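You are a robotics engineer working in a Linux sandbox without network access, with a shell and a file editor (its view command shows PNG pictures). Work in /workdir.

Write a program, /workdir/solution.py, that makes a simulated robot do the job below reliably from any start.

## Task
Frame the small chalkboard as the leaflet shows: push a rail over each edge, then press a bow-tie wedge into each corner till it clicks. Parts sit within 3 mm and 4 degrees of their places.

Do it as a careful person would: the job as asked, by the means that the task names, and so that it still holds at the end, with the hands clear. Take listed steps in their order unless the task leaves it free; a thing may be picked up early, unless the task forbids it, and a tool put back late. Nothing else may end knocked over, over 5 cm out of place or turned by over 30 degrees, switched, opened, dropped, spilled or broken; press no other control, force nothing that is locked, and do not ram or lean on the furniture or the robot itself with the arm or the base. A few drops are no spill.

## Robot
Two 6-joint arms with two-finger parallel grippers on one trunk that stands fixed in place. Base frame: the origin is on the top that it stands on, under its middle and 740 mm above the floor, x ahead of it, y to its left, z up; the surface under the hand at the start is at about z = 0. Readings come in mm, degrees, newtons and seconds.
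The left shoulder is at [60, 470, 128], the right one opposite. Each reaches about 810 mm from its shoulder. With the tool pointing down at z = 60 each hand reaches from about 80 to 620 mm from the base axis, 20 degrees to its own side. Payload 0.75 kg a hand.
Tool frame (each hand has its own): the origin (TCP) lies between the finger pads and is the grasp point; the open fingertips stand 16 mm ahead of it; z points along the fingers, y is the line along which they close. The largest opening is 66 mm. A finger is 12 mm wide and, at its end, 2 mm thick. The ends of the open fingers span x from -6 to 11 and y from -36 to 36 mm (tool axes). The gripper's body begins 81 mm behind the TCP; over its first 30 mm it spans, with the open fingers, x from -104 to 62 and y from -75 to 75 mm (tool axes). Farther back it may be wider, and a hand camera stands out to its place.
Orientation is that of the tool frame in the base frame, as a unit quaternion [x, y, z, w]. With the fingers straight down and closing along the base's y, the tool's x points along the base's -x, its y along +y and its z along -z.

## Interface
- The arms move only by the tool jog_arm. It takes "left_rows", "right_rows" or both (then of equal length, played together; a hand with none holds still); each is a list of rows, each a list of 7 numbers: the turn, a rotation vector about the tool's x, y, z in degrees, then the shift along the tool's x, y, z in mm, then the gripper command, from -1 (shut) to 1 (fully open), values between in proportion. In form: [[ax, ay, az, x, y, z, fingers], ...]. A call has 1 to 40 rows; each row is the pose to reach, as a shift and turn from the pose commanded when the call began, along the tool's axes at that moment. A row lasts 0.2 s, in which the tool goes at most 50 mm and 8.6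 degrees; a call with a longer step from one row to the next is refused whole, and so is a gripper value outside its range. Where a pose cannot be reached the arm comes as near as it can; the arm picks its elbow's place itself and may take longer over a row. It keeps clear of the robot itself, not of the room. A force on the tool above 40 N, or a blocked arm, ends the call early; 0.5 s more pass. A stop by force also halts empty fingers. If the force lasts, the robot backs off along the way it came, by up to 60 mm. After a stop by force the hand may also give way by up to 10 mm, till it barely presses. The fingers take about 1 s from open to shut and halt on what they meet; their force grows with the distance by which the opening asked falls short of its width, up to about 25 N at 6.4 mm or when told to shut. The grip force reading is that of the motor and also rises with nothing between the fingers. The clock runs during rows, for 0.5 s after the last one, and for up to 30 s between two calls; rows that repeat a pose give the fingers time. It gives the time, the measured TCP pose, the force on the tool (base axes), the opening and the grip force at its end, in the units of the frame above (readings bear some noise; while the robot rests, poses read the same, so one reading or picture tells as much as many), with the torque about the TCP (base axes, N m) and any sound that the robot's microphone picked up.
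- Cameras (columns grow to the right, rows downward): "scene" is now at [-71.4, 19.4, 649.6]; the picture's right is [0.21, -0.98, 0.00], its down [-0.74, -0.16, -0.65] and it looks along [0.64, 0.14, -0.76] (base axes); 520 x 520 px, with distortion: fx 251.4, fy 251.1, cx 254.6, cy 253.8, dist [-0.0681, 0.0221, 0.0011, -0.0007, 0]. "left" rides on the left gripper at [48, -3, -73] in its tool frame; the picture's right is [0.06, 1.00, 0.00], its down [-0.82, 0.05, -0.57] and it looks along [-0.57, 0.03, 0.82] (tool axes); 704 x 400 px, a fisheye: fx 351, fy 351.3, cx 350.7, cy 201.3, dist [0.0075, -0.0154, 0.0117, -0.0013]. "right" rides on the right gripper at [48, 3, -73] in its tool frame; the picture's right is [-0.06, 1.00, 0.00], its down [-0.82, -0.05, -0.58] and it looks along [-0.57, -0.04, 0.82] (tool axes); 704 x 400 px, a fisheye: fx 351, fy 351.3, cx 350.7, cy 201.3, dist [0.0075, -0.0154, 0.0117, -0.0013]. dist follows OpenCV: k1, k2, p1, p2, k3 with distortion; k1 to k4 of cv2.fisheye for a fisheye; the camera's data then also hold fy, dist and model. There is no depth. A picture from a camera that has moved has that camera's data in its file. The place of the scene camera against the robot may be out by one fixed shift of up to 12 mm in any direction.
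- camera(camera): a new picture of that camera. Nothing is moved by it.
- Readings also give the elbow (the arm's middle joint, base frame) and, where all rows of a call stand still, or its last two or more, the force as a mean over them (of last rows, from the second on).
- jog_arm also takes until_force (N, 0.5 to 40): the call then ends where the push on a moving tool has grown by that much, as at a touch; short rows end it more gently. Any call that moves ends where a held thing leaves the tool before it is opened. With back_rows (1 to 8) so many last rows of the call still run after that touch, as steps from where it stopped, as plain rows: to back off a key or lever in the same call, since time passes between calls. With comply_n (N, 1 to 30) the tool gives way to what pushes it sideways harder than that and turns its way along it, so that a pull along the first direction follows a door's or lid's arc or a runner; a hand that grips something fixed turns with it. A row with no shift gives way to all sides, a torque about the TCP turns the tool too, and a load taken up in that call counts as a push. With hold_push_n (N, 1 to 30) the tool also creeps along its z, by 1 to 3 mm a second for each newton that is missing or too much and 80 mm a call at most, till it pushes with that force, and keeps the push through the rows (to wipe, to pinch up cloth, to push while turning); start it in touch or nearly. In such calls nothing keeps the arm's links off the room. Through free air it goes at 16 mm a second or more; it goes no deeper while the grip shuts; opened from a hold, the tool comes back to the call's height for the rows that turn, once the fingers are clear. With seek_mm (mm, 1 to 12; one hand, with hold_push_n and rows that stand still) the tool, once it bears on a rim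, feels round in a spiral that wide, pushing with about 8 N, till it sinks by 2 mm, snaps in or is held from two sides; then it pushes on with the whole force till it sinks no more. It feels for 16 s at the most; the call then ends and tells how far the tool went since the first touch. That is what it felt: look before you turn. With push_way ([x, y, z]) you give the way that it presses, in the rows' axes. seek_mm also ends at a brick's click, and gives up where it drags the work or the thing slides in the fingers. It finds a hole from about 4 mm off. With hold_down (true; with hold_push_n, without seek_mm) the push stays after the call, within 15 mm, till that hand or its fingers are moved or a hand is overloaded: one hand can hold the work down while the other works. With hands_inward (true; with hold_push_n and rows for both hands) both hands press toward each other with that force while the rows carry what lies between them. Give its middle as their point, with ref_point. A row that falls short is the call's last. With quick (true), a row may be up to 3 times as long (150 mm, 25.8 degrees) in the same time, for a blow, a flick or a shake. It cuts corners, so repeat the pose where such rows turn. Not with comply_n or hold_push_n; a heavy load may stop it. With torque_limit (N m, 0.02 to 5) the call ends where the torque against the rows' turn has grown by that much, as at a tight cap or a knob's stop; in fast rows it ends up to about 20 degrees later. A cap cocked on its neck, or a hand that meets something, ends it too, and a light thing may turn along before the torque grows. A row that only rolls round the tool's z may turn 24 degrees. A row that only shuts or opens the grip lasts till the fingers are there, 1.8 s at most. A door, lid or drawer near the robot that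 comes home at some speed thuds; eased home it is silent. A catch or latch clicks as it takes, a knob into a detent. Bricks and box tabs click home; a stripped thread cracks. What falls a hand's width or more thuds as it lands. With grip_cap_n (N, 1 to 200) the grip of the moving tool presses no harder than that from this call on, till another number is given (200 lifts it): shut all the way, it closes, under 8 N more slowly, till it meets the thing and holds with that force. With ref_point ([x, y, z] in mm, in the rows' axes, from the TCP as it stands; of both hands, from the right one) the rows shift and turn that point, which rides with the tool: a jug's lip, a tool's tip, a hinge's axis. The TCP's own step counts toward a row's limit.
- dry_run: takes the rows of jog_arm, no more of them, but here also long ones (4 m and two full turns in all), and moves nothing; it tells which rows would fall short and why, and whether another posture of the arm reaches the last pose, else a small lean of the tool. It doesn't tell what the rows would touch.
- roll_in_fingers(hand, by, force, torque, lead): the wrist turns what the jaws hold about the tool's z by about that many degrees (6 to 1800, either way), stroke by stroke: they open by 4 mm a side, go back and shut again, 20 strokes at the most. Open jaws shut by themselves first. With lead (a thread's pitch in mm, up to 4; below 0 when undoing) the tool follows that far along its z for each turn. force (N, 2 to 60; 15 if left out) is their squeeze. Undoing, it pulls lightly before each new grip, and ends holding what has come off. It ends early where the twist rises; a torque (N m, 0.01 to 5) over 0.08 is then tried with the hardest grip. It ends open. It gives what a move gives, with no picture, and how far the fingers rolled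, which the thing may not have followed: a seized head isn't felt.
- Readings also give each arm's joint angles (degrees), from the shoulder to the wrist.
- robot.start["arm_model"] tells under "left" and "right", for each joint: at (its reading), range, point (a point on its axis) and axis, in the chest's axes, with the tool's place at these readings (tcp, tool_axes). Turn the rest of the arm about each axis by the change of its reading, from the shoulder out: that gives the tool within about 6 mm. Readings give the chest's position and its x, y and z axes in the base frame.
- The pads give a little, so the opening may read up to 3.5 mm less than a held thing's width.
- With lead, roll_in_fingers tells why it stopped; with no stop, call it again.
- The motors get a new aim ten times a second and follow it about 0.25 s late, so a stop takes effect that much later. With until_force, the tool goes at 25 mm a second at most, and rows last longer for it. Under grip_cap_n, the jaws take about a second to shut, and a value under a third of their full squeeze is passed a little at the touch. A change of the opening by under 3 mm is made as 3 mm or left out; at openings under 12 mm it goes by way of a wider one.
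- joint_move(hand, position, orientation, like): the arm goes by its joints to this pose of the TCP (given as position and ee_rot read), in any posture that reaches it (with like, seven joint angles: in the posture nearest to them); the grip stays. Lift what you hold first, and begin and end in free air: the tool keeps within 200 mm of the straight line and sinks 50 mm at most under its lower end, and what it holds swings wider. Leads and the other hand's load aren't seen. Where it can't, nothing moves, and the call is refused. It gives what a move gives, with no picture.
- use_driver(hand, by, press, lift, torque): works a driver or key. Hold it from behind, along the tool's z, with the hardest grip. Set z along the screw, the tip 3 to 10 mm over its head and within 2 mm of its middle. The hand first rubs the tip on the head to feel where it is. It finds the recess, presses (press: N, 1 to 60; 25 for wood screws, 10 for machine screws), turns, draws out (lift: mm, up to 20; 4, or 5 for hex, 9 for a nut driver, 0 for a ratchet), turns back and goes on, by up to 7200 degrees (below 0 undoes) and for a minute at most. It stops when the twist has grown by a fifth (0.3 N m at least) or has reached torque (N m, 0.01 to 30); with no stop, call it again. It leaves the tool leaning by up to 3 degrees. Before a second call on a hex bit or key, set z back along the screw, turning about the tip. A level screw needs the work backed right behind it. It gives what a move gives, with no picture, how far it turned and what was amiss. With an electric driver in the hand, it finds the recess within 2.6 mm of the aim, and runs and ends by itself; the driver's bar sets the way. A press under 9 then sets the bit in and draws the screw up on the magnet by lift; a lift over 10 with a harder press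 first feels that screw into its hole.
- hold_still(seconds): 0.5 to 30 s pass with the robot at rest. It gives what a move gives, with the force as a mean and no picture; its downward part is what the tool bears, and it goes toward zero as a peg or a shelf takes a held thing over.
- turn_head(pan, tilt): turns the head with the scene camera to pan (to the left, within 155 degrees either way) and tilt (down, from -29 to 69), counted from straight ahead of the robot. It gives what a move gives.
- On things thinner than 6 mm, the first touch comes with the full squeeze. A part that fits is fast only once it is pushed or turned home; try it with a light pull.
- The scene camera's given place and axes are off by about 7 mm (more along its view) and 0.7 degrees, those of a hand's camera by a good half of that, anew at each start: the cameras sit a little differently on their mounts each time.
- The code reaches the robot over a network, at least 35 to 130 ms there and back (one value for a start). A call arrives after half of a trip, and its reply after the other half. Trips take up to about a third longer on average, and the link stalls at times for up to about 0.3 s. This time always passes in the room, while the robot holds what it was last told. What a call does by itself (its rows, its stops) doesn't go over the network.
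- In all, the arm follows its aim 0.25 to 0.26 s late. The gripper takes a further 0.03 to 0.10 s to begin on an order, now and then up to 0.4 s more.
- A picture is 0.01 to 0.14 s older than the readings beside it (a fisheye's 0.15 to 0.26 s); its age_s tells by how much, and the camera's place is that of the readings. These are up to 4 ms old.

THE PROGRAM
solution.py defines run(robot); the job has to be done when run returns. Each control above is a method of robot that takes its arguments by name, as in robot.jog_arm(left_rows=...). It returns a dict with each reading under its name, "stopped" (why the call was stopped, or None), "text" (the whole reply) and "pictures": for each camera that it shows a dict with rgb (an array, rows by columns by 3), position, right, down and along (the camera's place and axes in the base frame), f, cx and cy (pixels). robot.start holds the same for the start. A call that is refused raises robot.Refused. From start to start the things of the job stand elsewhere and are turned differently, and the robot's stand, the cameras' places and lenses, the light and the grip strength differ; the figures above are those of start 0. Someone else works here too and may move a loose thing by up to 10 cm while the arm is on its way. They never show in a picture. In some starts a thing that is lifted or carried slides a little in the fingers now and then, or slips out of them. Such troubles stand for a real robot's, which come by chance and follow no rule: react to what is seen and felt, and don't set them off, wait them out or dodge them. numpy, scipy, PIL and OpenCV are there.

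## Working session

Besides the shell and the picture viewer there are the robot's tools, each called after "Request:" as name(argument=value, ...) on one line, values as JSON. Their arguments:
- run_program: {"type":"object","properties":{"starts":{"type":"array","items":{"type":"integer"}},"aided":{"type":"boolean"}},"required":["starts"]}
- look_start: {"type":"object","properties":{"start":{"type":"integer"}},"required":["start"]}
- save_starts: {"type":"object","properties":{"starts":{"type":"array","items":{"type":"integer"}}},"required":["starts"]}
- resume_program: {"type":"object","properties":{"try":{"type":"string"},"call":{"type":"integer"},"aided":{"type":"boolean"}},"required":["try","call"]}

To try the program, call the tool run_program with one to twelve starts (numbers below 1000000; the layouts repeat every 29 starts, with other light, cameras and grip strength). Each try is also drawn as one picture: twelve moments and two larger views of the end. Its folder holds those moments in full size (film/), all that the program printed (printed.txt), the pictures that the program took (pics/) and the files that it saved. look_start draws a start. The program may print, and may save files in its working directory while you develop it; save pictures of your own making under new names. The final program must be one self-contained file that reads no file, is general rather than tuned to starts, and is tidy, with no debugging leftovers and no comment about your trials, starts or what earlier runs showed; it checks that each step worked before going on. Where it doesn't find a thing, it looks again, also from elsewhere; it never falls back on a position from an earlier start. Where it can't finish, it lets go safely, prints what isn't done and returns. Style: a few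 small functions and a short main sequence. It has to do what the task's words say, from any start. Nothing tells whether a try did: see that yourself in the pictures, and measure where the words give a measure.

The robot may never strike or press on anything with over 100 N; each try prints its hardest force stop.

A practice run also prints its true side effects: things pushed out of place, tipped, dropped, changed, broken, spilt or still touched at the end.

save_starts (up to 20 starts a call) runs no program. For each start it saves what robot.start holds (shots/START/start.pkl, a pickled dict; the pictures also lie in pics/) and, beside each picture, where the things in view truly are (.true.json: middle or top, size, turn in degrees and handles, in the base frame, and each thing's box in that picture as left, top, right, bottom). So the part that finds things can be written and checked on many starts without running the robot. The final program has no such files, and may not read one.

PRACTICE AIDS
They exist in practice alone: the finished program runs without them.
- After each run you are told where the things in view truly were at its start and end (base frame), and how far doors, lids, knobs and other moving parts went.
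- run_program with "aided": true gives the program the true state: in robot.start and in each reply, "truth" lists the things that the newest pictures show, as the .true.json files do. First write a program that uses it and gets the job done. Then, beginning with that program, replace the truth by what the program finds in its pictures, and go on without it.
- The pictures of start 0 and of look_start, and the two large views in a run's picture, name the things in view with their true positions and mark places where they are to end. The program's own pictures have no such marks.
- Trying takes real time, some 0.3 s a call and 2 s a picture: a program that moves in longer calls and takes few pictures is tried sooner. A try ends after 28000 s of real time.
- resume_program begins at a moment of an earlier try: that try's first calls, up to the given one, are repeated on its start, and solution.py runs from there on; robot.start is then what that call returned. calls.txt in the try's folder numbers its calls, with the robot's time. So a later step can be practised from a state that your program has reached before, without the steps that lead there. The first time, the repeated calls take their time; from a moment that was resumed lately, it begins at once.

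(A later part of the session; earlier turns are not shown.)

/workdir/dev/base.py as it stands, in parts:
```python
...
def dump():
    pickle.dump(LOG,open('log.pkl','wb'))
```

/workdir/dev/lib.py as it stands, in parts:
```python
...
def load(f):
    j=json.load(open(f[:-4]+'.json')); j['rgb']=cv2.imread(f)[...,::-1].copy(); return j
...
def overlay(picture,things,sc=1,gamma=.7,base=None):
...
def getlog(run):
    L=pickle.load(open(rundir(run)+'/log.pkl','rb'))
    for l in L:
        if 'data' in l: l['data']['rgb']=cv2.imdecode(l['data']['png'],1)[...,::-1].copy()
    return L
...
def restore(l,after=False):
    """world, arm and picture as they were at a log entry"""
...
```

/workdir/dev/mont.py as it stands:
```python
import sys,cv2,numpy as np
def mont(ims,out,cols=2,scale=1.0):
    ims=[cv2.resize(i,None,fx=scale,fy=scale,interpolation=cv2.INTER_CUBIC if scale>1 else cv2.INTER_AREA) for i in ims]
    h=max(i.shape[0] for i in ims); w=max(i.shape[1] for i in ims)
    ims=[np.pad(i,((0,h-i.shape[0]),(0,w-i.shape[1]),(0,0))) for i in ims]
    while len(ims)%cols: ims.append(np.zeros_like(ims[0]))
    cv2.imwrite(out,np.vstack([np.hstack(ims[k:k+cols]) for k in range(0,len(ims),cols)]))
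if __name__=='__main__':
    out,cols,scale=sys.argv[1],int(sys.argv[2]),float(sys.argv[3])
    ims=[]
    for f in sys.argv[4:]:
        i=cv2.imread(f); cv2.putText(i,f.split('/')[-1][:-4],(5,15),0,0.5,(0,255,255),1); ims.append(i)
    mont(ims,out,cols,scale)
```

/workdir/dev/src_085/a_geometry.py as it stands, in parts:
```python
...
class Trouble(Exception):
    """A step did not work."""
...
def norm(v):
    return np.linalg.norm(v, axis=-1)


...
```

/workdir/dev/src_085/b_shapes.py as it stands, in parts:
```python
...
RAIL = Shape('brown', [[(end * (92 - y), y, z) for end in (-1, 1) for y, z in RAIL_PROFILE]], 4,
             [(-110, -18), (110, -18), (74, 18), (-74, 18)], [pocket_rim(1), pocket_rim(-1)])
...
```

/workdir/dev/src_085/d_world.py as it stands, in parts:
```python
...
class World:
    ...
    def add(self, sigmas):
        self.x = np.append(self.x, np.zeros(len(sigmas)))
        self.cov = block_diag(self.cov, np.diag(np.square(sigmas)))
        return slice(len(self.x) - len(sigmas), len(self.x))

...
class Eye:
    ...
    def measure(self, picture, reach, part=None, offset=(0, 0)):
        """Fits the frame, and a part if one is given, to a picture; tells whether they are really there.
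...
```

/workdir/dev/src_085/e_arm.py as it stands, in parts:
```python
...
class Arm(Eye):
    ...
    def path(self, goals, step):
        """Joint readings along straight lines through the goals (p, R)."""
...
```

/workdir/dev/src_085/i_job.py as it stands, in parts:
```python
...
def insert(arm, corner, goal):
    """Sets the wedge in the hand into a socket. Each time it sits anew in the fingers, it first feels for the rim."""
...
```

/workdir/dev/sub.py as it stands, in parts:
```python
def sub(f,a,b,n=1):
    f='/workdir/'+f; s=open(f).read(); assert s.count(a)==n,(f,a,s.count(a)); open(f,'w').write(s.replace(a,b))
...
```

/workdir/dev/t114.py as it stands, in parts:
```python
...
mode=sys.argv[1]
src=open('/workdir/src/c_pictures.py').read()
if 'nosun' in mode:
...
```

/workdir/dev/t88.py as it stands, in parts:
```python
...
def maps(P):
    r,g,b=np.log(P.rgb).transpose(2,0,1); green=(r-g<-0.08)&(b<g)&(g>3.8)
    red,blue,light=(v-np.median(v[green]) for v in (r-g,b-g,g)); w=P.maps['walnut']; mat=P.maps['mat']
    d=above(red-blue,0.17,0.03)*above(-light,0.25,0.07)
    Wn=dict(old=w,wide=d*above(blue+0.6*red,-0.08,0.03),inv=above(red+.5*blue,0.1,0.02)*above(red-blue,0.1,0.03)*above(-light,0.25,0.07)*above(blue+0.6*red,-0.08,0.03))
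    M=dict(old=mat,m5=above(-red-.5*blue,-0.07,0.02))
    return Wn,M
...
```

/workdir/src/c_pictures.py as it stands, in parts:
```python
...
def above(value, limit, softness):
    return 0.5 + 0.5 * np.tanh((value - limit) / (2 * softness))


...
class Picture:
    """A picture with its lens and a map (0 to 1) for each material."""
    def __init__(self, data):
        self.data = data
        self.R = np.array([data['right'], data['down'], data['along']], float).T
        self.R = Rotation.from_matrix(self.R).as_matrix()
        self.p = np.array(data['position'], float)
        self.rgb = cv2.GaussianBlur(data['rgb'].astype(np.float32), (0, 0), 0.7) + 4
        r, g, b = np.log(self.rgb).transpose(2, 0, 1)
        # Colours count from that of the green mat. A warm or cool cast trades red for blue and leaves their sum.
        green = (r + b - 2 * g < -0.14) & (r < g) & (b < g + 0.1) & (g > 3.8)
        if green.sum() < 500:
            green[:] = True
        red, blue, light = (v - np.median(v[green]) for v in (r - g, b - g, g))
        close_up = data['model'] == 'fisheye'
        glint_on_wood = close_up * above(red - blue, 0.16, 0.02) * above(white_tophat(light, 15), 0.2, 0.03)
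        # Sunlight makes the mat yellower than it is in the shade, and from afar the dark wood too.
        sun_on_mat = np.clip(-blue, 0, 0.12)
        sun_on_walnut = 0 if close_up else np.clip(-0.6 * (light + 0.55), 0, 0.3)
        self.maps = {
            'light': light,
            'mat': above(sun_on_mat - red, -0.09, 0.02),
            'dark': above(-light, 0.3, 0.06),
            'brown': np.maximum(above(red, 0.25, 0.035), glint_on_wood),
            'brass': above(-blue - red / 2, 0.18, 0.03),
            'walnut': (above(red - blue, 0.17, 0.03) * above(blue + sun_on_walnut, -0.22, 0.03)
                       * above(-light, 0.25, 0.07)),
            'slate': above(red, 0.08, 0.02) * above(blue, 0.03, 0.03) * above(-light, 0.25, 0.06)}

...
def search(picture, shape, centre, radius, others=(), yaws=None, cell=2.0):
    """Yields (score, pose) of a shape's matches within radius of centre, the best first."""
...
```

```bash
cd /workdir/dev && cat v.py | head -60; python v.py 88/192 187 191 199 208 cols=2
```

```text
"""v.py run calls... [sc=1] [base=map] [crop=x0,y0,x1,y1] [cols=2] [before]"""
from lib import *
import mont
opt=dict(a.split('=') for a in sys.argv if '=' in a); calls=[int(a) for a in sys.argv[2:] if a.isdigit()]
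ims=[]; sc=float(opt.get('sc',1))
for l in getlog(sys.argv[1]):
    if l['call'] in calls:
        W,A,P=restore(l,'before' not in sys.argv)
        for base in opt.get('base','').split(','):
            im=overlay(P,[] if 'raw' in sys.argv else seen(A,W.parts,W.jit),sc,base=base or None)
            if 'crop' in opt:
                x0,y0,x1,y1=[int(int(v)*sc) for v in opt['crop'].split(',')]; im=im[y0:y1,x0:x1].copy()
            cv2.putText(im,f"{l['call']} {l['tag']}",(5,15),0,.5,(0,255,255),1); ims.append(im)
mont.mont(ims,'/workdir/dev/m1.png',int(opt.get('cols',2)))
```

View /workdir/dev/m1.png

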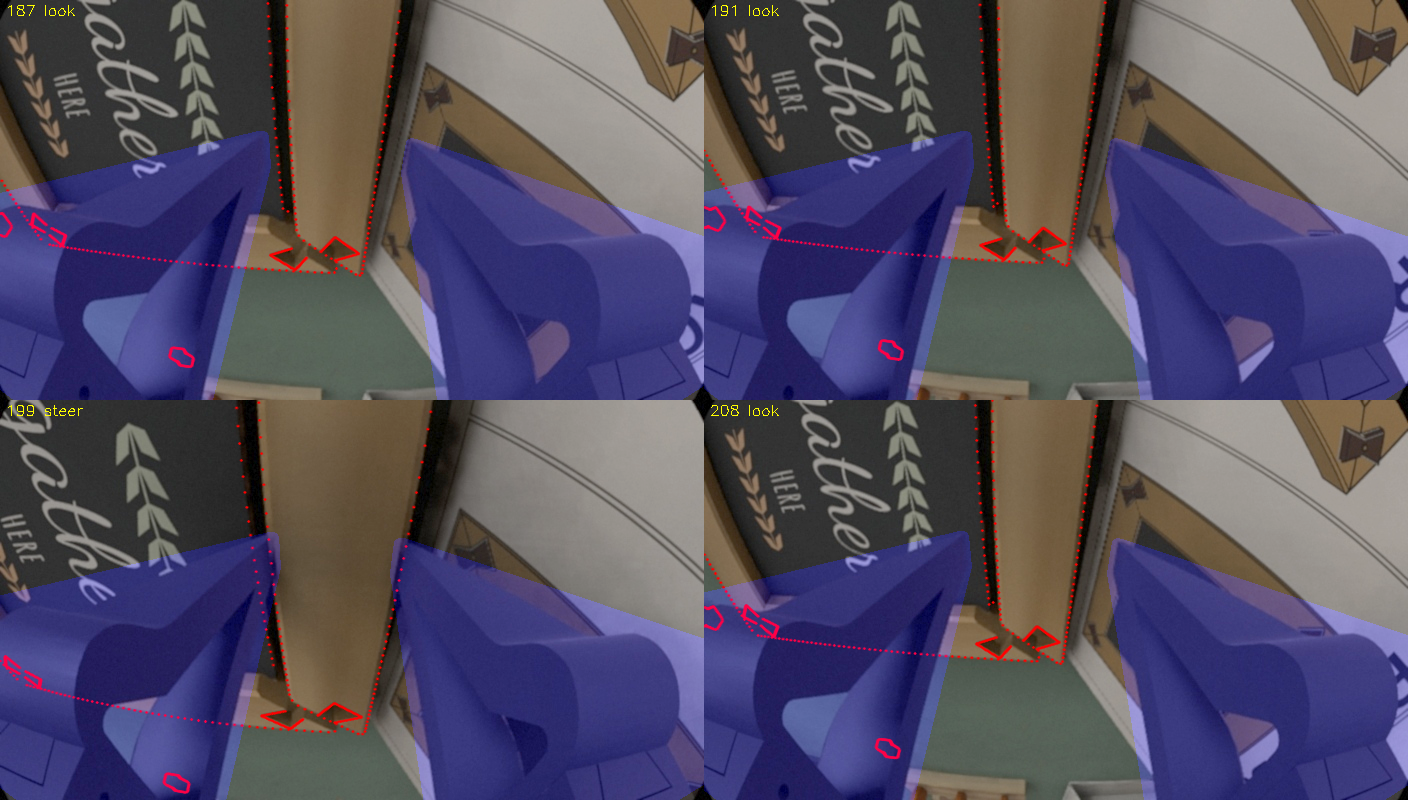

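```bash
cd /workdir/dev && python v.py 88/192 191 199 208 cols=3 base=brown,dark,light raw crop=200,0,520,400 sc=1.3; cat > t125.py <<'E'
from lib import *
for l in getlog('88/192'):
    if l['call'] in (199,208):
        W,A,P=restore(l,True)
        r,g,b=np.log(P.rgb).transpose(2,0,1)
        y=80
        xs=list(range(244,272,3))+list(range(405,445,3)) if l['call']==199 else list(range(272,300,3))+list(range(378,410,3))
        print(l['call'])
        for x in xs: print(x,np.round(P.rgb[y,x]-4),'r-g %.2f b-g %.2f light %.2f brown %.2f'%((r-g)[y,x],(b-g)[y,x],P.maps['light'][y,x],P.maps['brown'][y,x]))
E
python t125.py
```

```text
199
244 [16. 11.  8.] r-g 0.31 b-g -0.17 light -1.55 brown 1.00
247 [16.  8.  4.] r-g 0.46 b-g -0.42 light -1.72 brown 1.00
250 [3. 1. 0.] r-g 0.25 b-g -0.26 light -2.59 brown 0.99
253 [1. 0. 1.] r-g 0.07 b-g 0.15 light -2.79 brown 0.30
256 [1. 1. 0.] r-g 0.04 b-g -0.06 light -2.70 brown 0.16
259 [3. 2. 0.] r-g 0.25 b-g -0.33 light -2.50 brown 0.99
262 [53. 40. 25.] r-g 0.26 b-g -0.42 light -0.45 brown 0.99
265 [89. 68. 41.] r-g 0.26 b-g -0.46 light 0.04 brown 0.99
268 [83. 64. 39.] r-g 0.25 b-g -0.47 light -0.02 brown 0.99
271 [74. 55. 35.] r-g 0.27 b-g -0.42 light -0.16 brown 0.99
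405 [66. 49. 29.] r-g 0.29 b-g -0.46 light -0.28 brown 1.00
408 [66. 49. 29.] r-g 0.28 b-g -0.47 light -0.27 brown 1.00
411 [61. 44. 26.] r-g 0.30 b-g -0.48 light -0.37 brown 1.00
414 [56. 40. 24.] r-g 0.31 b-g -0.46 light -0.45 brown 1.00
417 [48. 37. 23.] r-g 0.25 b-g -0.40 light -0.54 brown 0.99
420 [8. 5. 2.] r-g 0.35 b-g -0.40 light -2.09 brown 1.00
423 [1. 1. 1.] r-g 0.00 b-g -0.07 light -2.58 brown 0.07
426 [1. 2. 3.] r-g -0.05 b-g 0.20 light -2.52 brown 0.02
429 [1. 2. 3.] r-g -0.13 b-g 0.19 light -2.48 brown 0.00
432 [1. 2. 0.] r-g -0.02 b-g -0.24 light -2.52 brown 0.04
435 [4. 4. 2.] r-g 0.02 b-g -0.30 light -2.20 brown 0.11
438 [6. 5. 3.] r-g 0.10 b-g -0.25 light -2.02 brown 0.53
441 [7. 6. 4.] r-g 0.10 b-g -0.23 light -1.98 brown 0.53
444 [8. 7. 5.] r-g 0.09 b-g -0.20 light -1.84 brown 0.44
208
272 [24. 23. 22.] r-g 0.03 b-g -0.04 light -0.91 brown 0.15
275 [17. 16. 13.] r-g 0.07 b-g -0.12 light -1.25 brown 0.41
278 [3. 2. 0.] r-g 0.10 b-g -0.35 light -2.41 brown 0.60
281 [2. 2. 1.] r-g -0.01 b-g -0.33 light -2.36 brown 0.08
284 [4. 4. 2.] r-g -0.00 b-g -0.30 light -2.12 brown 0.70
287 [13.  7.  2.] r-g 0.42 b-g -0.61 light -1.83 brown 1.00
290 [78. 61. 41.] r-g 0.24 b-g -0.38 light -0.05 brown 0.99
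293 [85. 64. 40.] r-g 0.26 b-g -0.43 light 0.00 brown 0.99
296 [85. 66. 43.] r-g 0.23 b-g -0.41 light 0.03 brown 0.98
299 [88. 69. 45.] r-g 0.24 b-g -0.40 light 0.07 brown 0.99
378 [65. 48. 28.] r-g 0.29 b-g -0.49 light -0.28 brown 1.00
381 [47. 32. 17.] r-g 0.36 b-g -0.53 light -0.65 brown 1.00
384 [16. 11.  3.] r-g 0.31 b-g -0.80 light -1.54 brown 1.00
387 [5. 4. 2.] r-g 0.10 b-g -0.32 light -2.16 brown 0.57
390 [4. 5. 4.] r-g -0.14 b-g -0.12 light -2.02 brown 0.00
393 [4. 4. 2.] r-g 0.01 b-g -0.31 light -2.10 brown 0.10
396 [18. 15. 12.] r-g 0.14 b-g -0.15 light -1.29 brown 0.82
399 [19. 17. 13.] r-g 0.13 b-g -0.18 light -1.20 brown 0.77
402 [21. 19. 14.] r-g 0.11 b-g -0.22 light -1.10 brown 0.67
405 [25. 22. 16.] r-g 0.11 b-g -0.26 light -0.95 brown 0.64
408 [41. 37. 34.] r-g 0.08 b-g -0.10 light -0.50 brown 0.47
```

View /workdir/dev/m1.png

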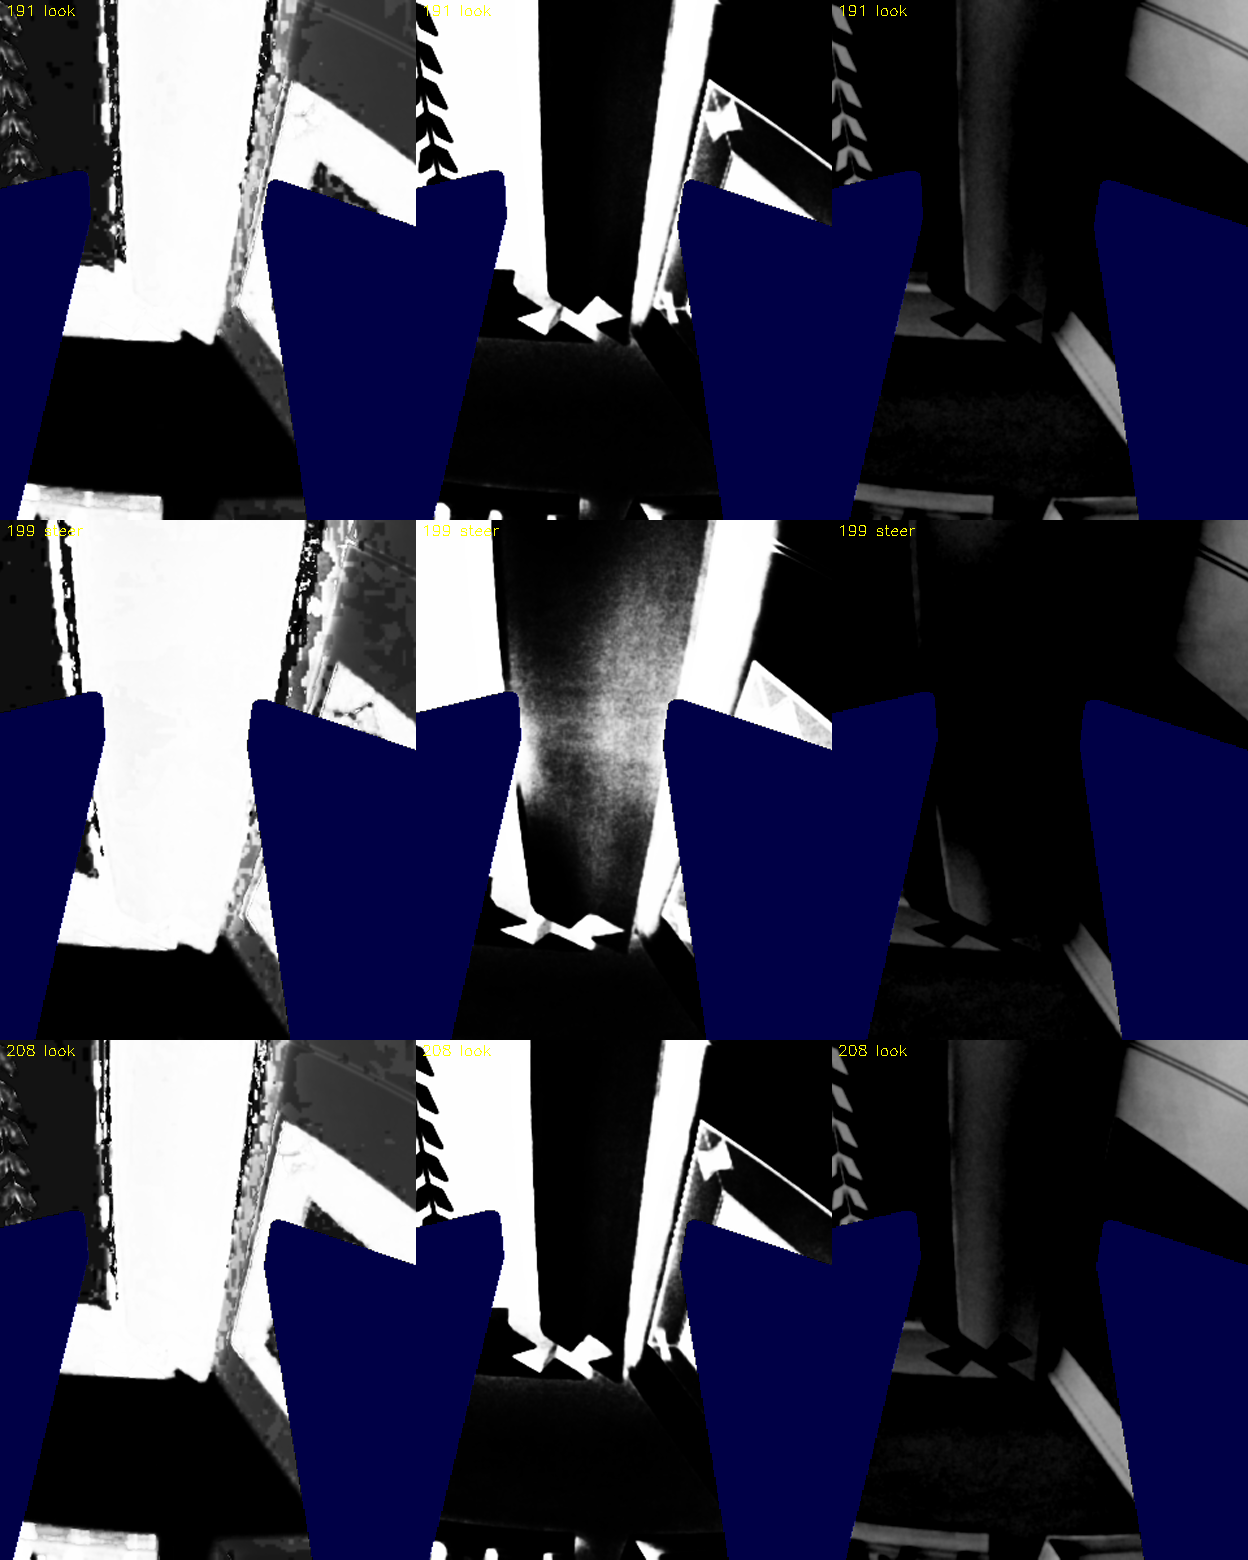

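```bash
cd /workdir/dev && cat lib.py | cut -c1-200; sed -n 1,200p hooks.py | cut -c1-200 | grep -n "measure\|log" | head -30; ls ../runs/088_start192/pics | grep scene | tr '\n' ' '
```

```text
import glob,json,pickle,os,sys
import os
for f in sorted(glob.glob('/workdir/src/[a-y]_*.py')): exec(compile(open(f).read(),f,'exec'))
np.set_printoptions(precision=2,suppress=True,linewidth=200)
SH=dict(B=BOARD,R=RAIL,W=WEDGE)
def load(f):
    j=json.load(open(f[:-4]+'.json')); j['rgb']=cv2.imread(f)[...,::-1].copy(); return j
class FakeRobot:
    def __init__(s,start): s.start=start
def overlay(picture,things,sc=1,gamma=.7,base=None):
    im=np.uint8(255*(picture.data['rgb'][...,::-1]/255.)**gamma) if base is None else cv2.cvtColor(np.uint8(255*np.nan_to_num(picture.maps[base]).clip(0,1)),cv2.COLOR_GRAY2BGR)
    im=cv2.resize(im,None,fx=sc,fy=sc,interpolation=cv2.INTER_CUBIC)
    for k,(shape,R,t) in enumerate(things):
        i=shape.outline(-R.T@t)
        for other,M,o in things[:k]+things[k+1:]: i&=~other.hides((shape.points@R.T+t-o)@M,-o@M)
        for u in picture.pixels(shape.points[i]@R.T+t):
            if np.isfinite(u).all() and abs(u).max()<2000: cv2.circle(im,np.int32(((u+.5)*sc-.5)*16),12,(0,0,255),-1,cv2.LINE_AA,4)
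    m=cv2.resize(np.uint8(np.isnan(picture.maps['mat'])),None,fx=sc,fy=sc,interpolation=cv2.INTER_NEAREST); im[m>0,0]=np.minimum(im[m>0,0].astype(int)+70,255)
    return im
def seen(arm,parts,jit=np.zeros(6)):
    p,R=arm.camera(); p,R=p+jit[:3],turn(jit[3:])@R
    return [(a.shape,R.T@rz(a.pose[2]),R.T@(on_mat(a.pose,a.z)-p)) for a in parts]+([arm.load.seen()] if arm.load else [])
_fit=fit
def fit(*a):
    global LAST
    LAST=_fit(*a); return LAST
def rundir(run): return sorted(glob.glob('/workdir/runs/%03d_start%s'%(int(str(run).split('/')[0]),(str(run)+'/*').split('/')[1])))[0]
def getlog(run):
    L=pickle.load(open(rundir(run)+'/log.pkl','rb'))
    for l in L:
        if 'data' in l: l['data']['rgb']=cv2.imdecode(l['data']['png'],1)[...,::-1].copy()
    return L
def start(n): return pickle.load(open(f'/workdir/shots/{n}/start.pkl','rb'))
def mkpart(W,nm,slot,z):
    p=Part.__new__(Part); p.world,p.shape,p.slot,p.z=W,SH[nm],slot,z; return p
def restore(l,after=False):
    """world, arm and picture as they were at a log entry"""
    W=World(FakeRobot(start(0))); A=getattr(W,l['arm']); A.read(l['reply'])
    P=Picture(l['data']); A.mount=A.mount[0],A.reading[1].T@P.R
    W.x=l['x'].copy(); W.cov=np.float64(l['cov']); parts=l['parts']; ld=l['load']; W.jit=np.zeros(6)
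    if after and 'x1' in l: W.x=l['x1'][:-6].copy(); parts=l['parts1']; W.jit=l['x1'][-6:]
    if after and 'load1' in l: ld=l['load1']
    W.parts=[mkpart(W,*p) for p in parts]
    W.board=[p for p in W.parts if p.shape is BOARD][0]
    if ld:
        A.load=Load.__new__(Load); A.load.arm,A.load.part,A.load.R,A.load.t=A,mkpart(W,ld[0],None,0),ld[1],ld[2]
    return W,A,A.picture(l['data'])
def unsnap(path):
    import io,zlib
    class U(pickle.Unpickler):
        def persistent_load(s,k): return globals()[k[1]]
    W,n=U(io.BytesIO(zlib.decompress(open(path,'rb').read()))).load(); W.room.free=np.float32(W.room.free); [p.__dict__.setdefault('tried',[]) for p in W.parts]; return W
51:_measure=Eye.measure
52:def measure(self,picture,reach,part=None,**k):
53:    r=_measure(self,picture,reach,part,**k); W=self.world; parts=[part or W.board]+W.frame()
54:    if TAG[0] not in('insert','close_corner') or not r: note('measure',r,np.array(LAST[2:]),ENDFIT,fmt(parts[0]),'jit %.2f %.2f'%(norm(LAST[0][-6:-3]),norm(LAST[0][-3:])),*([W.x[self.slot][:8]] if TAG
59:_ms=Eye.measure_socket
62:Eye.measure_socket=ms
98:Eye.measure=measure
99:_lm=Load.measure
104:Load.measure=lm
157:    finally: pickle.dump(LOG,open('log.pkl','wb')); pickle.dump(MOV,open('mov.pkl','wb')); pickle.dump(SND,open('snd.pkl','wb')); print('cpu',time.process_time(),'calls',NCALL[0],'pics',len(LOG))
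000_scene.json 000_scene.png 005_scene.json 005_scene.png 034_scene.json 034_scene.png 130_scene.json 130_scene.png 199_scene.json 199_scene.png 245_scene.json 245_scene.png 247_scene.json 247_scene.png 249_scene.json 249_scene.png 251_scene.json 251_scene.png 253_scene.json 253_scene.png 255_scene.json 255_scene.png 257_scene.json 257_scene.png 259_scene.json 259_scene.png 261_scene.json 261_scene.png 263_scene.json 263_scene.png 265_scene.json 265_scene.png 267_scene.json 267_scene.png 269_scene.json 269_scene.png 271_scene.json 271_scene.png 273_scene.json 273_scene.png 275_scene.json 275_scene.png 277_scene.json 277_scene.png 279_scene.json 279_scene.png 281_scene.json 281_scene.png 283_scene.json 283_scene.png 
```

```bash
cd /workdir/dev && sed -n 1,110p hooks.py | cut -c1-240; cat shares.py | cut -c1-220
```

```text
import pickle, time, sys
np.set_printoptions(precision=2,suppress=True,linewidth=200)
LOG=[];MOV=[];TAG=[''];DEPTH=[0];OUT=open('trace.txt','w');WORLD=[None];NCALL=[0]
def note(*a):
    print(f'{NCALL[0]:3d}','  '*DEPTH[0],*a,file=OUT,flush=True)
_fit=fit
def fit(*a):
    global LAST,ENDFIT
    r=_fit(*a)
    if sys._getframe(1).f_code.co_name=='ends_seen': ENDFIT='ends %.2f %.1f'%(r[2],norm(r[0]))
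    else: LAST=r[:3]+tuple(r[3]); ENDFIT=''
    return r
_picture=Arm.picture
def picture(self,data=None):
    P=_picture(self,data); d=dict(P.data); d['png']=cv2.imencode('.jpg',d.pop('rgb')[...,::-1],[1,97])[1]
    W=self.world; nm={BOARD:'B',RAIL:'R',WEDGE:'W'}
    LOG.append(dict(arm=self.name,data=d,reply={k:v for k,v in self.reply.items() if k not in('pictures','truth','arm_model')},x=W.x.copy(),cov=np.float32(W.cov),cam=(P.p,P.R),tag=TAG[0],call=NCALL[0],
        parts=[(nm[p.shape],p.slot,p.z) for p in W.parts],load=self.load and (nm[self.load.part.shape],self.load.R,self.load.t),after=[])); return P
Arm.picture=picture
def fmt(v):
    if isinstance(v,Part): return {BOARD:'B',RAIL:'R',WEDGE:'W'}[v.shape]+str(v.pose)
    if isinstance(v,Arm): return v.name
    if callable(v): return ''
    if isinstance(v,(World,Picture,Head,Load)): return ''
    if isinstance(v,tuple) and len(v)==2 and np.shape(v[1])==(3,3):
        M=v[1]@DOWN; return f'{v[0]}y{bearing(M[:,0]):.0f}l{np.degrees(np.arcsin(M[2,0])):.0f}s{np.degrees(np.arcsin(M[2,1])):.0f}'
    if np.shape(v) == (3,3) if isinstance(v,np.ndarray) else False:
        M=v@DOWN; return f'y{bearing(M[:,0]):.0f}l{np.degrees(np.arcsin(M[2,0])):.0f}s{np.degrees(np.arcsin(M[2,1])):.0f}'
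    if isinstance(v,(list,tuple)): return '('+' '.join(map(fmt,v[:4]))+')' if len(v)<9 else f'<{len(v)}>'
    if isinstance(v,float): return f'{v:.2f}'
    return str(v)
def traced(name):
    f=globals().get(name)
    if f is None: return
    def g(*a,**k):
        note(name,*map(fmt,a)); DEPTH[0]+=1; old=TAG[0]; TAG[0]=name; t=time.process_time()
        try: r=f(*a,**k)
        except Exception as e:
            note('!!',name,repr(e)); raise
        finally: DEPTH[0]-=1; TAG[0]=old
        if name=='locate': note(' ->',r and (r[0].round(2).tolist(),r[1]),'%.1fs'%(time.process_time()-t))
        if name in('easiest','look','detours','sink'): note(' ->',fmt(r),'%.1fs'%(time.process_time()-t))
        if name=='survey': note(' ->',*map(fmt,a[0].parts),'%.1fs'%(time.process_time()-t))
        return r
    g.__name__=name; globals()[name]=g
for n in 'calibrate survey look detours easiest grasp carry release set_down fetch steer fit_rail lay_rail fit_wedge insert sink press let_go recover locate lay_flat close_corner draw_out'.split(): traced(n)
_fb=follow_board
def follow_board(world,picture):
    s,p=next(search(picture,BOARD,world.board.pose,130,cell=3)); d=p-world.board.pose; note('board %.2f'%s,d[:2],'%.1f'%wrap(d[2],90)); _fb(world,picture)
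_measure=Eye.measure
def measure(self,picture,reach,part=None,**k):
    r=_measure(self,picture,reach,part,**k); W=self.world; parts=[part or W.board]+W.frame()
    if TAG[0] not in('insert','close_corner') or not r: note('measure',r,np.array(LAST[2:]),ENDFIT,fmt(parts[0]),'jit %.2f %.2f'%(norm(LAST[0][-6:-3]),norm(LAST[0][-3:])),*([W.x[self.slot][:8]] if TAG[0]=='calibrate' else []),
       *([relative(W.rails[e].pose,W.home(e)) for e in W.rails] if TAG[0] in('steer','close_corners','insert') or part in W.rails.values() else []))
    if LOG and isinstance(self,Arm):
        LOG[-1]['x1']=LAST[0].copy(); LOG[-1]['parts1']=[({BOARD:'B',RAIL:'R',WEDGE:'W'}[p.shape],p.slot,p.z) for p in dict.fromkeys(parts+W.parts)]
    return r
_ms=Eye.measure_socket
def ms(self,picture,corner):
    r=_ms(self,picture,corner); W=self.world; note('   gaps',*[relative(*W.pockets(c)) for c in EDGES],'share %.2f'%LAST[2]); LOG[-1]['x1']=np.append(W.x,np.zeros(6)); return r
Eye.measure_socket=ms
_move=Arm.move
def move(self,*goals,**k):
    q0=self.q; c0=inverse(self.side,*self.command); _move(self,*goals,**k); r=not self.reply['stopped']; p,R=self.pose()
    MOV.append(dict(arm=self.name,q0=q0,c0=c0,goals=[self.joints(*g) for g in goals],q=self.q,cmd=inverse(self.side,*self.command),tag=TAG[0],load=bool(self.load),call=NCALL[0],ok=r,F=self.force))
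    if TAG[0] in('grasp','steer','set_down','insert','sink','press','fit_wedge') or not r: note('. move',r,'z %.1f'%goals[-1][0][2],'miss',p-goals[-1][0],rotvec(R@goals[-1][1].T),'F',self.force)
    return r
Arm.move=move
SND=[]; _send=Arm.send
def send(self,aims,**k):
    q0,a0=self.q,self.aim
    try: return _send(self,aims,**k)
    finally: SND.append(dict(arm=self.name,call=NCALL[0],q0=q0,a0=a0,aims=np.float32(aims[-6:]),q=self.q,F=self.force,by=sys._getframe(1).f_code.co_name,tag=TAG[0],load=bool(self.load),stopped=bool(self.reply['stopped']),J=self.reply[self.n
Arm.send=send
_lu=Arm.line_up; _bow=Arm.bow; AIMED=[None]
def lateral(self):
    point,target=AIMED[0]; pl=lambda q:(lambda p,R:p+R@point)(*self.pose_at(q)); a=pl(self.q); d=pl(self.q+.1*np.eye(6)[1])-a
    return '[%.1f %.1f %.1f]'%(*(a+d*(target[2]-a[2])/d[2]-target)[:2],a[2])
def lu(self,point,target,within):
    AIMED[0]=point,target; n=NCALL[0]; _lu(self,point,target,within)
    if NCALL[0]>n or within<.4: note('. lined up',NCALL[0]-n,lateral(self))
def bow(self,*a):
    out=BOWED; out.clear()
    try:
        for _ in _bow(self,*a): out.append('%s F%.0f'%(lateral(self),self.force[2])); yield
    finally: note('. bow',*out[-12:],'n',len(out))
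_stir=Arm.stir; BOWED=[]
def stir_(self): _stir(self); BOWED.append('s%s F%.0f'%(lateral(self),self.force[2]))
_ot=Arm.open_to
def ot(self,w):
    _ot(self,w)
    if TAG[0]=='close_corner' and w<12: note('. open',w,self.width,self.reply['left_finger_force'],self.place(TIP))
_nudge=Arm.nudge
def nudge(self,point,shift):
    a=self.place(point); R=self.pose()[1]; _nudge(self,point,shift); note('. nudge',shift,'got',self.place(point)-a,'%.2f'%rotvec(self.pose()[1]@R.T)[2],'lead',(self.aim-self.q)[3:],'F',self.force)
Arm.nudge=nudge; Arm.line_up=lu; Arm.bow=bow; Arm.stir=stir_; Arm.open_to=ot
Eye.measure=measure
_lm=Load.measure
def lm(self,picture):
    try: return _lm(self,picture)
    finally:
        note('load',np.array(LAST[2:]),LAST[0],'w',self.arm.width); LOG[-1]['load1']=(LOG[-1]['load'][0],self.R,self.t)
Load.measure=lm
def extra(r): return [l for l in r['text'].split('\n') if l and not l.startswith(('left_','right_','chest','head','time_s','left joints','right joints','stops so'))]
class Spy:
    def __init__(s,r): s._r=r; s.start=r.start; s.Refused=r.Refused
    def __getattr__(s,n):
        def g(*a,**k):
            NCALL[0]+=1; r=getattr(s._r,n)(*a,**k)
import re,glob,sys,collections
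D=collections.defaultdict(list)
for r in sys.argv[1:]:
  for f in sorted(glob.glob('/workdir/runs/%03d_*/trace.txt'%int(r))):
    T=open(f).read().split('\n'); tag=f[15:-10].replace('_start','/'); held=''
    for i,l in enumerate(T):
        w=l.split(); B=re.findall(r'\[([^\]]*)\]',l)
        if len(w)<3: continue
        if w[1]=='grasp': held=w[-1]
        if w[1]=='load': D['load'+held].append((float(B[0].split()[0]),tag+':'+w[0]))
        if w[1]=='measure' and w[2]=='True' and (' W[' in l or ' R[' in l): D['look'+'RW'[' W[' in l]].append((float(B[0].split()[1]),tag+':'+w[0]))
        if w[1]=='gaps': D['socket'].append((float(w[-1]),tag+':'+w[0]))
for k,v in D.items(): v.sort(); print(k,len(v),'median',v[len(v)//2][0],*['%.2f@%s'%a for a in v[:9]])
```

```bash
cd /workdir/dev && cat > t126.py <<'E'
from lib import *
import re,random
random.seed(1); want={}
for f in sorted(glob.glob('/workdir/runs/0[78]*_start*/trace.txt')):
    if f[14:17]<'075' or not os.path.exists(f[:-9]+'log.pkl'): continue
    seen_=set()
    for l in open(f):
        w=l.split(); B=re.findall(r'\[([^\]]*)\]',l)
        if len(w)>3 and w[1]=='measure' and ' R[' in l and w[0] not in seen_:
            seen_.add(w[0]); s=float(B[0].split()[1])
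            if s<.6 or random.random()<.03: want.setdefault(f[:-10],[]).append((int(w[0]),s,w[2]))
        if len(w)>3 and w[1]=='load' and 'w 3' in l and random.random()<.08: want.setdefault(f[:-10],[]).append((int(w[0]),-1,'load'))
out=[]
for d,v in want.items():
    L={l['call']:l for l in pickle.load(open(d+'/log.pkl','rb'))}
    for c,s,r in v:
        if c in L: out.append((d[14:17]+'/'+d[23:],c,s,r,L[c]))
print(len(out),sum(o[3]=='load' for o in out),sum(o[3]=='False' for o in out),sum(0<=o[2]<.6 for o in out)); pickle.dump(out,open('railset.pkl','wb'))
E
cat > t127.py <<'E'
from lib import *
import lib
from multiprocessing import Pool
cv2.setNumThreads(1)
S=pickle.load(open('railset.pkl','rb'))
first=[None]; _f=lib.fit
def f2(*a):
    r=_f(*a)
    if first[0] is None: first[0]=r
    return r
lib.fit=f2
def one(o):
    run,c,s,r,l=o; l['data']['rgb']=cv2.imdecode(l['data']['png'],1)[...,::-1].copy(); res=[]
    for lim in (None,-1.9,-1.6,-1.3,-1.0):
        W,A,P=restore(l)
        if lim: P.maps['brown']=P.maps['brown']*above(P.maps['light'],lim,.15)
        first[0]=None
        if r=='load':
            A.load.play,A.load.rocking=.8,1
            try: A.load.measure(P); ok=1
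            except Trouble: ok=0
            res.append([ok,first[0][2],*first[0][3],*A.load.t[:2]]); continue
        part=[p for p in W.parts if p.slot==l['parts1'][0][1]][0]
        W.rails={k:p for k,p in enumerate(W.parts) if p.shape is RAIL and p is not part and norm((p.pose-W.board.pose)[:2])<115}
        ok=A.measure(P,6 if l['tag']=='steer' else 10,part)
        res.append([ok,first[0][2],*first[0][3],*first[0][0][part.slot][:2]])
    return run,c,s,r,np.array(res,float)
with Pool(2) as p: R=p.map(one,S,4)
pickle.dump(R,open('t127.pkl','wb'))
E
python t126.py && time OMP_NUM_THREADS=1 python t127.py
```

```text
271 51 63 93
real	2m27.086s
user	4m25.317s
sys	0m1.075s
```

```bash
cd /workdir/dev && cat > t128.py <<'E'
from lib import *
R=pickle.load(open('t127.pkl','rb'))
for name,sel in (('load',lambda r:r[3]=='load'),('easy',lambda r:r[2]>=.6),('hardTrue',lambda r:0<=r[2]<.6 and r[3]=='True'),('False',lambda r:r[3]=='False')):
    A=np.array([r[4] for r in R if sel(r)]); print(name,len(A),'ok',A[:,:,0].sum(0),'share',A[:,:,1].mean(0),'len',A[:,:,2].mean(0),'other',A[:,:,3].mean(0),'move>.5',(norm(A[:,:,4:]-A[:,:1,4:])>.5).sum(0))
for r in R:
    a=r[4]
    if (a[:,0]!=a[0,0]).any() or (a[:,2]<a[0,2]-.1).any(): print(r[:4],a[:,0],a[:,2])
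E
python t128.py
```

```text
load 51 ok [51. 51. 51. 51. 51.] share [0.85 0.85 0.85 0.85 0.86] len [0.91 0.91 0.91 0.91 0.92] other [0.75 0.75 0.75 0.75 0.76] move>.5 [0 0 0 0 0]
easy 127 ok [127. 127. 127. 127. 127.] share [0.93 0.94 0.95 0.95 0.95] len [0.9  0.94 0.95 0.96 0.97] other [0.96 0.96 0.96 0.96 0.96] move>.5 [0 0 0 0 0]
hardTrue 30 ok [28. 30. 29. 29. 29.] share [0.83 0.86 0.85 0.86 0.86] len [0.64 0.73 0.73 0.75 0.75] other [0.93 0.94 0.91 0.91 0.91] move>.5 [0 0 1 1 1]
False 63 ok [21. 24. 24. 24. 25.] share [0.48 0.5  0.5  0.5  0.5 ] len [0.34 0.38 0.38 0.38 0.39] other [0.43 0.43 0.43 0.43 0.44] move>.5 [ 0  1  3  3 10]
('075/122', 181, 0.0, 'False') [0. 0. 0. 0. 1.] [0.   0.   0.   0.   0.92]
('075/124', 340, 0.39, 'True') [1. 1. 0. 0. 0.] [0.71 0.71 0.72 0.72 0.7 ]
('075/124', 496, 0.15, 'False') [1. 1. 1. 1. 1.] [0.94 0.95 0.94 0.89 0.83]
('075/124', 677, 0.49, 'True') [1. 1. 1. 1. 1.] [1.   1.   0.98 0.98 0.88]
('075/124', 681, 0.45, 'True') [1. 1. 1. 1. 1.] [0.76 0.86 0.86 0.9  0.64]
('075/124', 697, 0.17, 'False') [1. 1. 1. 1. 1.] [1.   1.   0.97 0.9  0.85]
('075/124', 713, 0.22, 'False') [1. 1. 1. 1. 1.] [0.98 0.95 0.95 0.93 0.81]
('088/192', 187, 0.49, 'True') [0. 1. 1. 1. 1.] [0.02 0.7  0.75 0.79 0.84]
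('088/192', 191, 0.4, 'True') [0. 1. 1. 1. 1.] [0.08 0.73 0.76 0.77 0.77]
('088/192', 199, 0.15, 'False') [0. 1. 1. 1. 1.] [0.11 0.68 0.7  0.81 0.85]
('088/192', 203, 0.27, 'False') [0. 1. 1. 1. 1.] [0.06 0.76 0.79 0.79 0.77]
('088/192', 208, 0.29, 'False') [0. 1. 1. 1. 1.] [0.15 0.82 0.84 0.89 0.85]
```

```bash
cd /workdir && python - <<'E'
import sys; sys.path.insert(0,'dev')
from sub import *
sub('src/c_pictures.py',"""            'brown': np.maximum(above(red, 0.25, 0.035), glint_on_wood),
""","""            'brown': np.maximum(above(red, 0.25, 0.035), glint_on_wood) * above(light, -1.8, 0.15),
""")
E
cd dev && cat > t129.py <<'E'
from lib import *
ims=[]
for n in ('245','247'):
    P=Picture(load(f'../runs/088_start192/pics/{n}_scene.png'))
    print(n,[(round(float(s),2),p.round().tolist()) for s,p in itertools.islice(search(P,RAIL,np.array([330,170]),520,cell=3),7)])
    a=overlay(P,[],2.5)[250:950,300:1300]; b=overlay(P,[],2.5,base='brown')[250:950,300:1300]; ims.append(np.hstack([a,b]))
cv2.imwrite('m1.png',cv2.resize(np.vstack(ims),None,fx=.7,fy=.7,interpolation=cv2.INTER_AREA))
E
python t129.py
```

```text
245 [(0.81, [348.0, 410.0, 189.0]), (0.6, [270.0, 131.0, 270.0]), (0.54, [342.0, 44.0, 0.0]), (0.41, [465.0, 137.0, 87.0]), (0.4, [363.0, -328.0, 180.0]), (0.34, [546.0, 62.0, 177.0]), (0.32, [540.0, 143.0, 12.0])]
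247 [(0.8, [348.0, 413.0, 189.0]), (0.61, [267.0, 137.0, 270.0]), (0.56, [342.0, 47.0, 0.0]), (0.51, [357.0, -322.0, 183.0]), (0.41, [459.0, 134.0, 90.0]), (0.33, [540.0, 56.0, 6.0]), (0.32, [534.0, 143.0, 183.0])]
```

View /workdir/dev/m1.png

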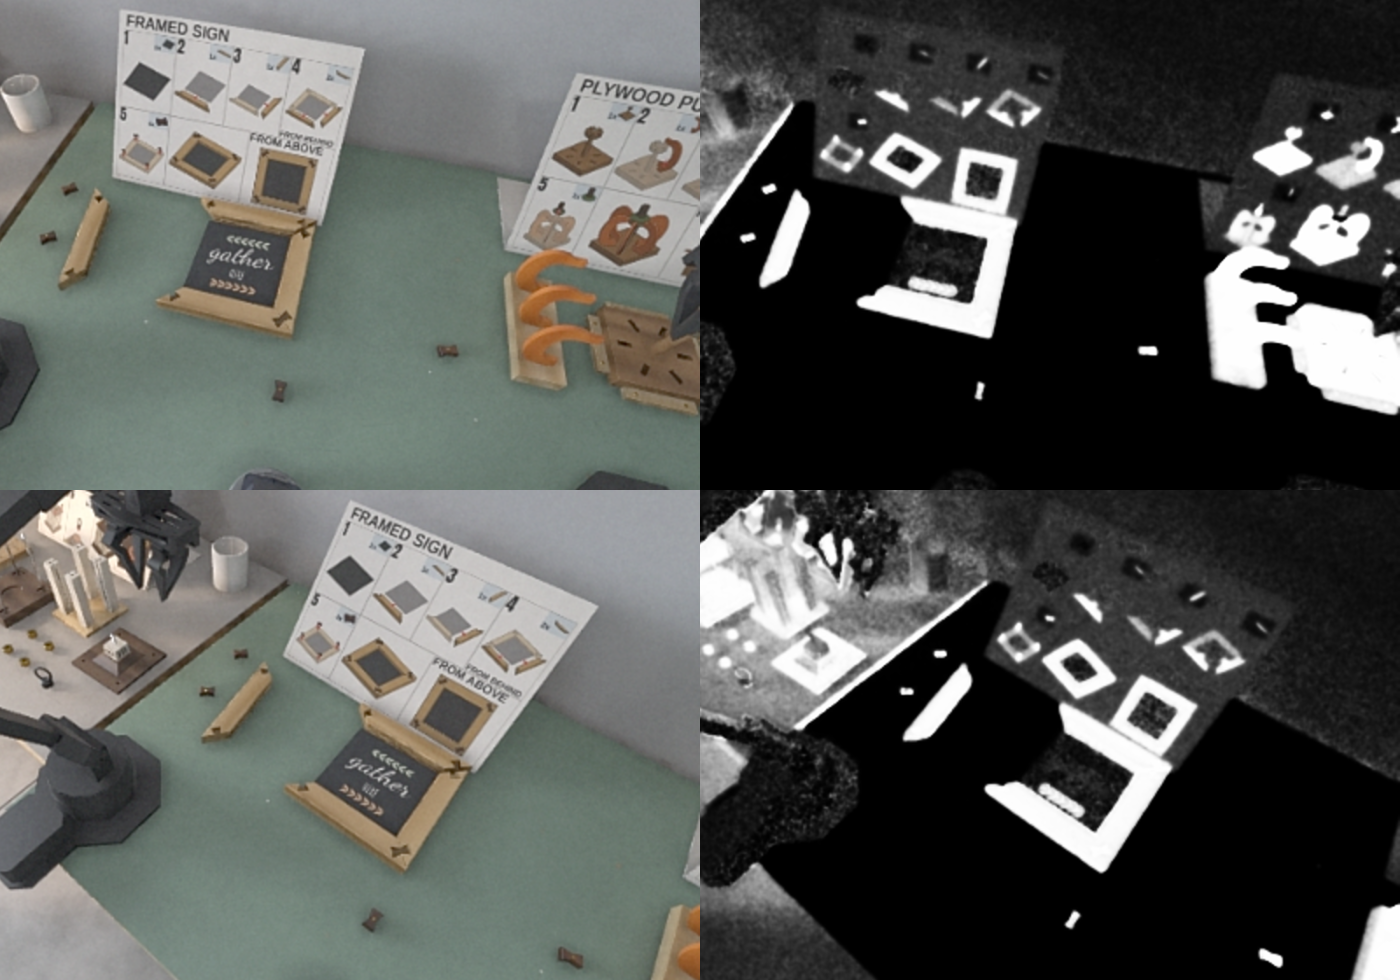

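```bash
cd /workdir && for f in runs/0[6-8]*_start*/trace.txt; do n=$(grep -c "!! fetch Trouble('a part is out of reach" $f); m=$(grep -c "!! survey Trouble('not all" $f); [ $n -gt 0 -o $m -gt 0 ] && echo "$f reach=$n notall=$m $(tail -3 $(dirname $f)/printed.txt | grep -o 'framed\|Gave up')"; done; grep -n "right" runs/088_start194/trace.txt | grep -v let_go | cut -c1-200 | head -30
```

```text
runs/066_start67/trace.txt reach=12 notall=0 Gave up
runs/068_start71/trace.txt reach=12 notall=0 Gave up
runs/068_start86/trace.txt reach=12 notall=0 Gave up
runs/072_start108/trace.txt reach=0 notall=11 Gave up
runs/072_start110/trace.txt reach=0 notall=11 Gave up
runs/088_start192/trace.txt reach=10 notall=0 Gave up
15: 27      fetch  R[279.  20. 345.] ([207.43 178.54 271.55]) 0 (left right)
60: 72      fetch  R[327. -85. 357.] ([317.4   74.47   1.4 ]) 0 (left right)
62: 72          calibrate right
68: 91         -> (right [-10.91   0.    21.  ]y180l-30s0 [317.4   74.47   1.4 ]) 1.9s
69: 93        look right R[327. -85. 357.]
72: 94        grasp right [310.84 -86.71  21.  ] y175l-30s0 36 3
76:100      carry right [317.4   74.47   1.4 ] 0
79:102      set_down right [302.11  71.65  22.24] y-180l-30s-0
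82:104        release right
83:106      look right R[312.79  72.61   0.4 ]
110:133      fetch  R[264. 356. 183.] ([417.34 182.71  91.1 ]) 0 (left right)
155:181      fetch  R[315. 434. 183.] ([308.42 286.89 181.14]) 0 (left right)
337:468       -> (right [-8.85  0.   21.16]y180l-20s0 [198 -12  30]) 0.0s
338:470      look right W[ 501. -118.  108.]
347:473       -> (right [-8.85  0.   21.16]y180l-20s0 [198 -12  30]) 0.0s
348:475      look right W[ 491.95 -119.94  110.79]
351:476      grasp right [ 495.05 -128.11   21.16] y-69l-20s0 23 13
354:483      set_down right [191.17 -15.11  21.57] y-150l-20s-0
357:485        release right
358:487      look right W[198.9  -12.78  29.83]
```

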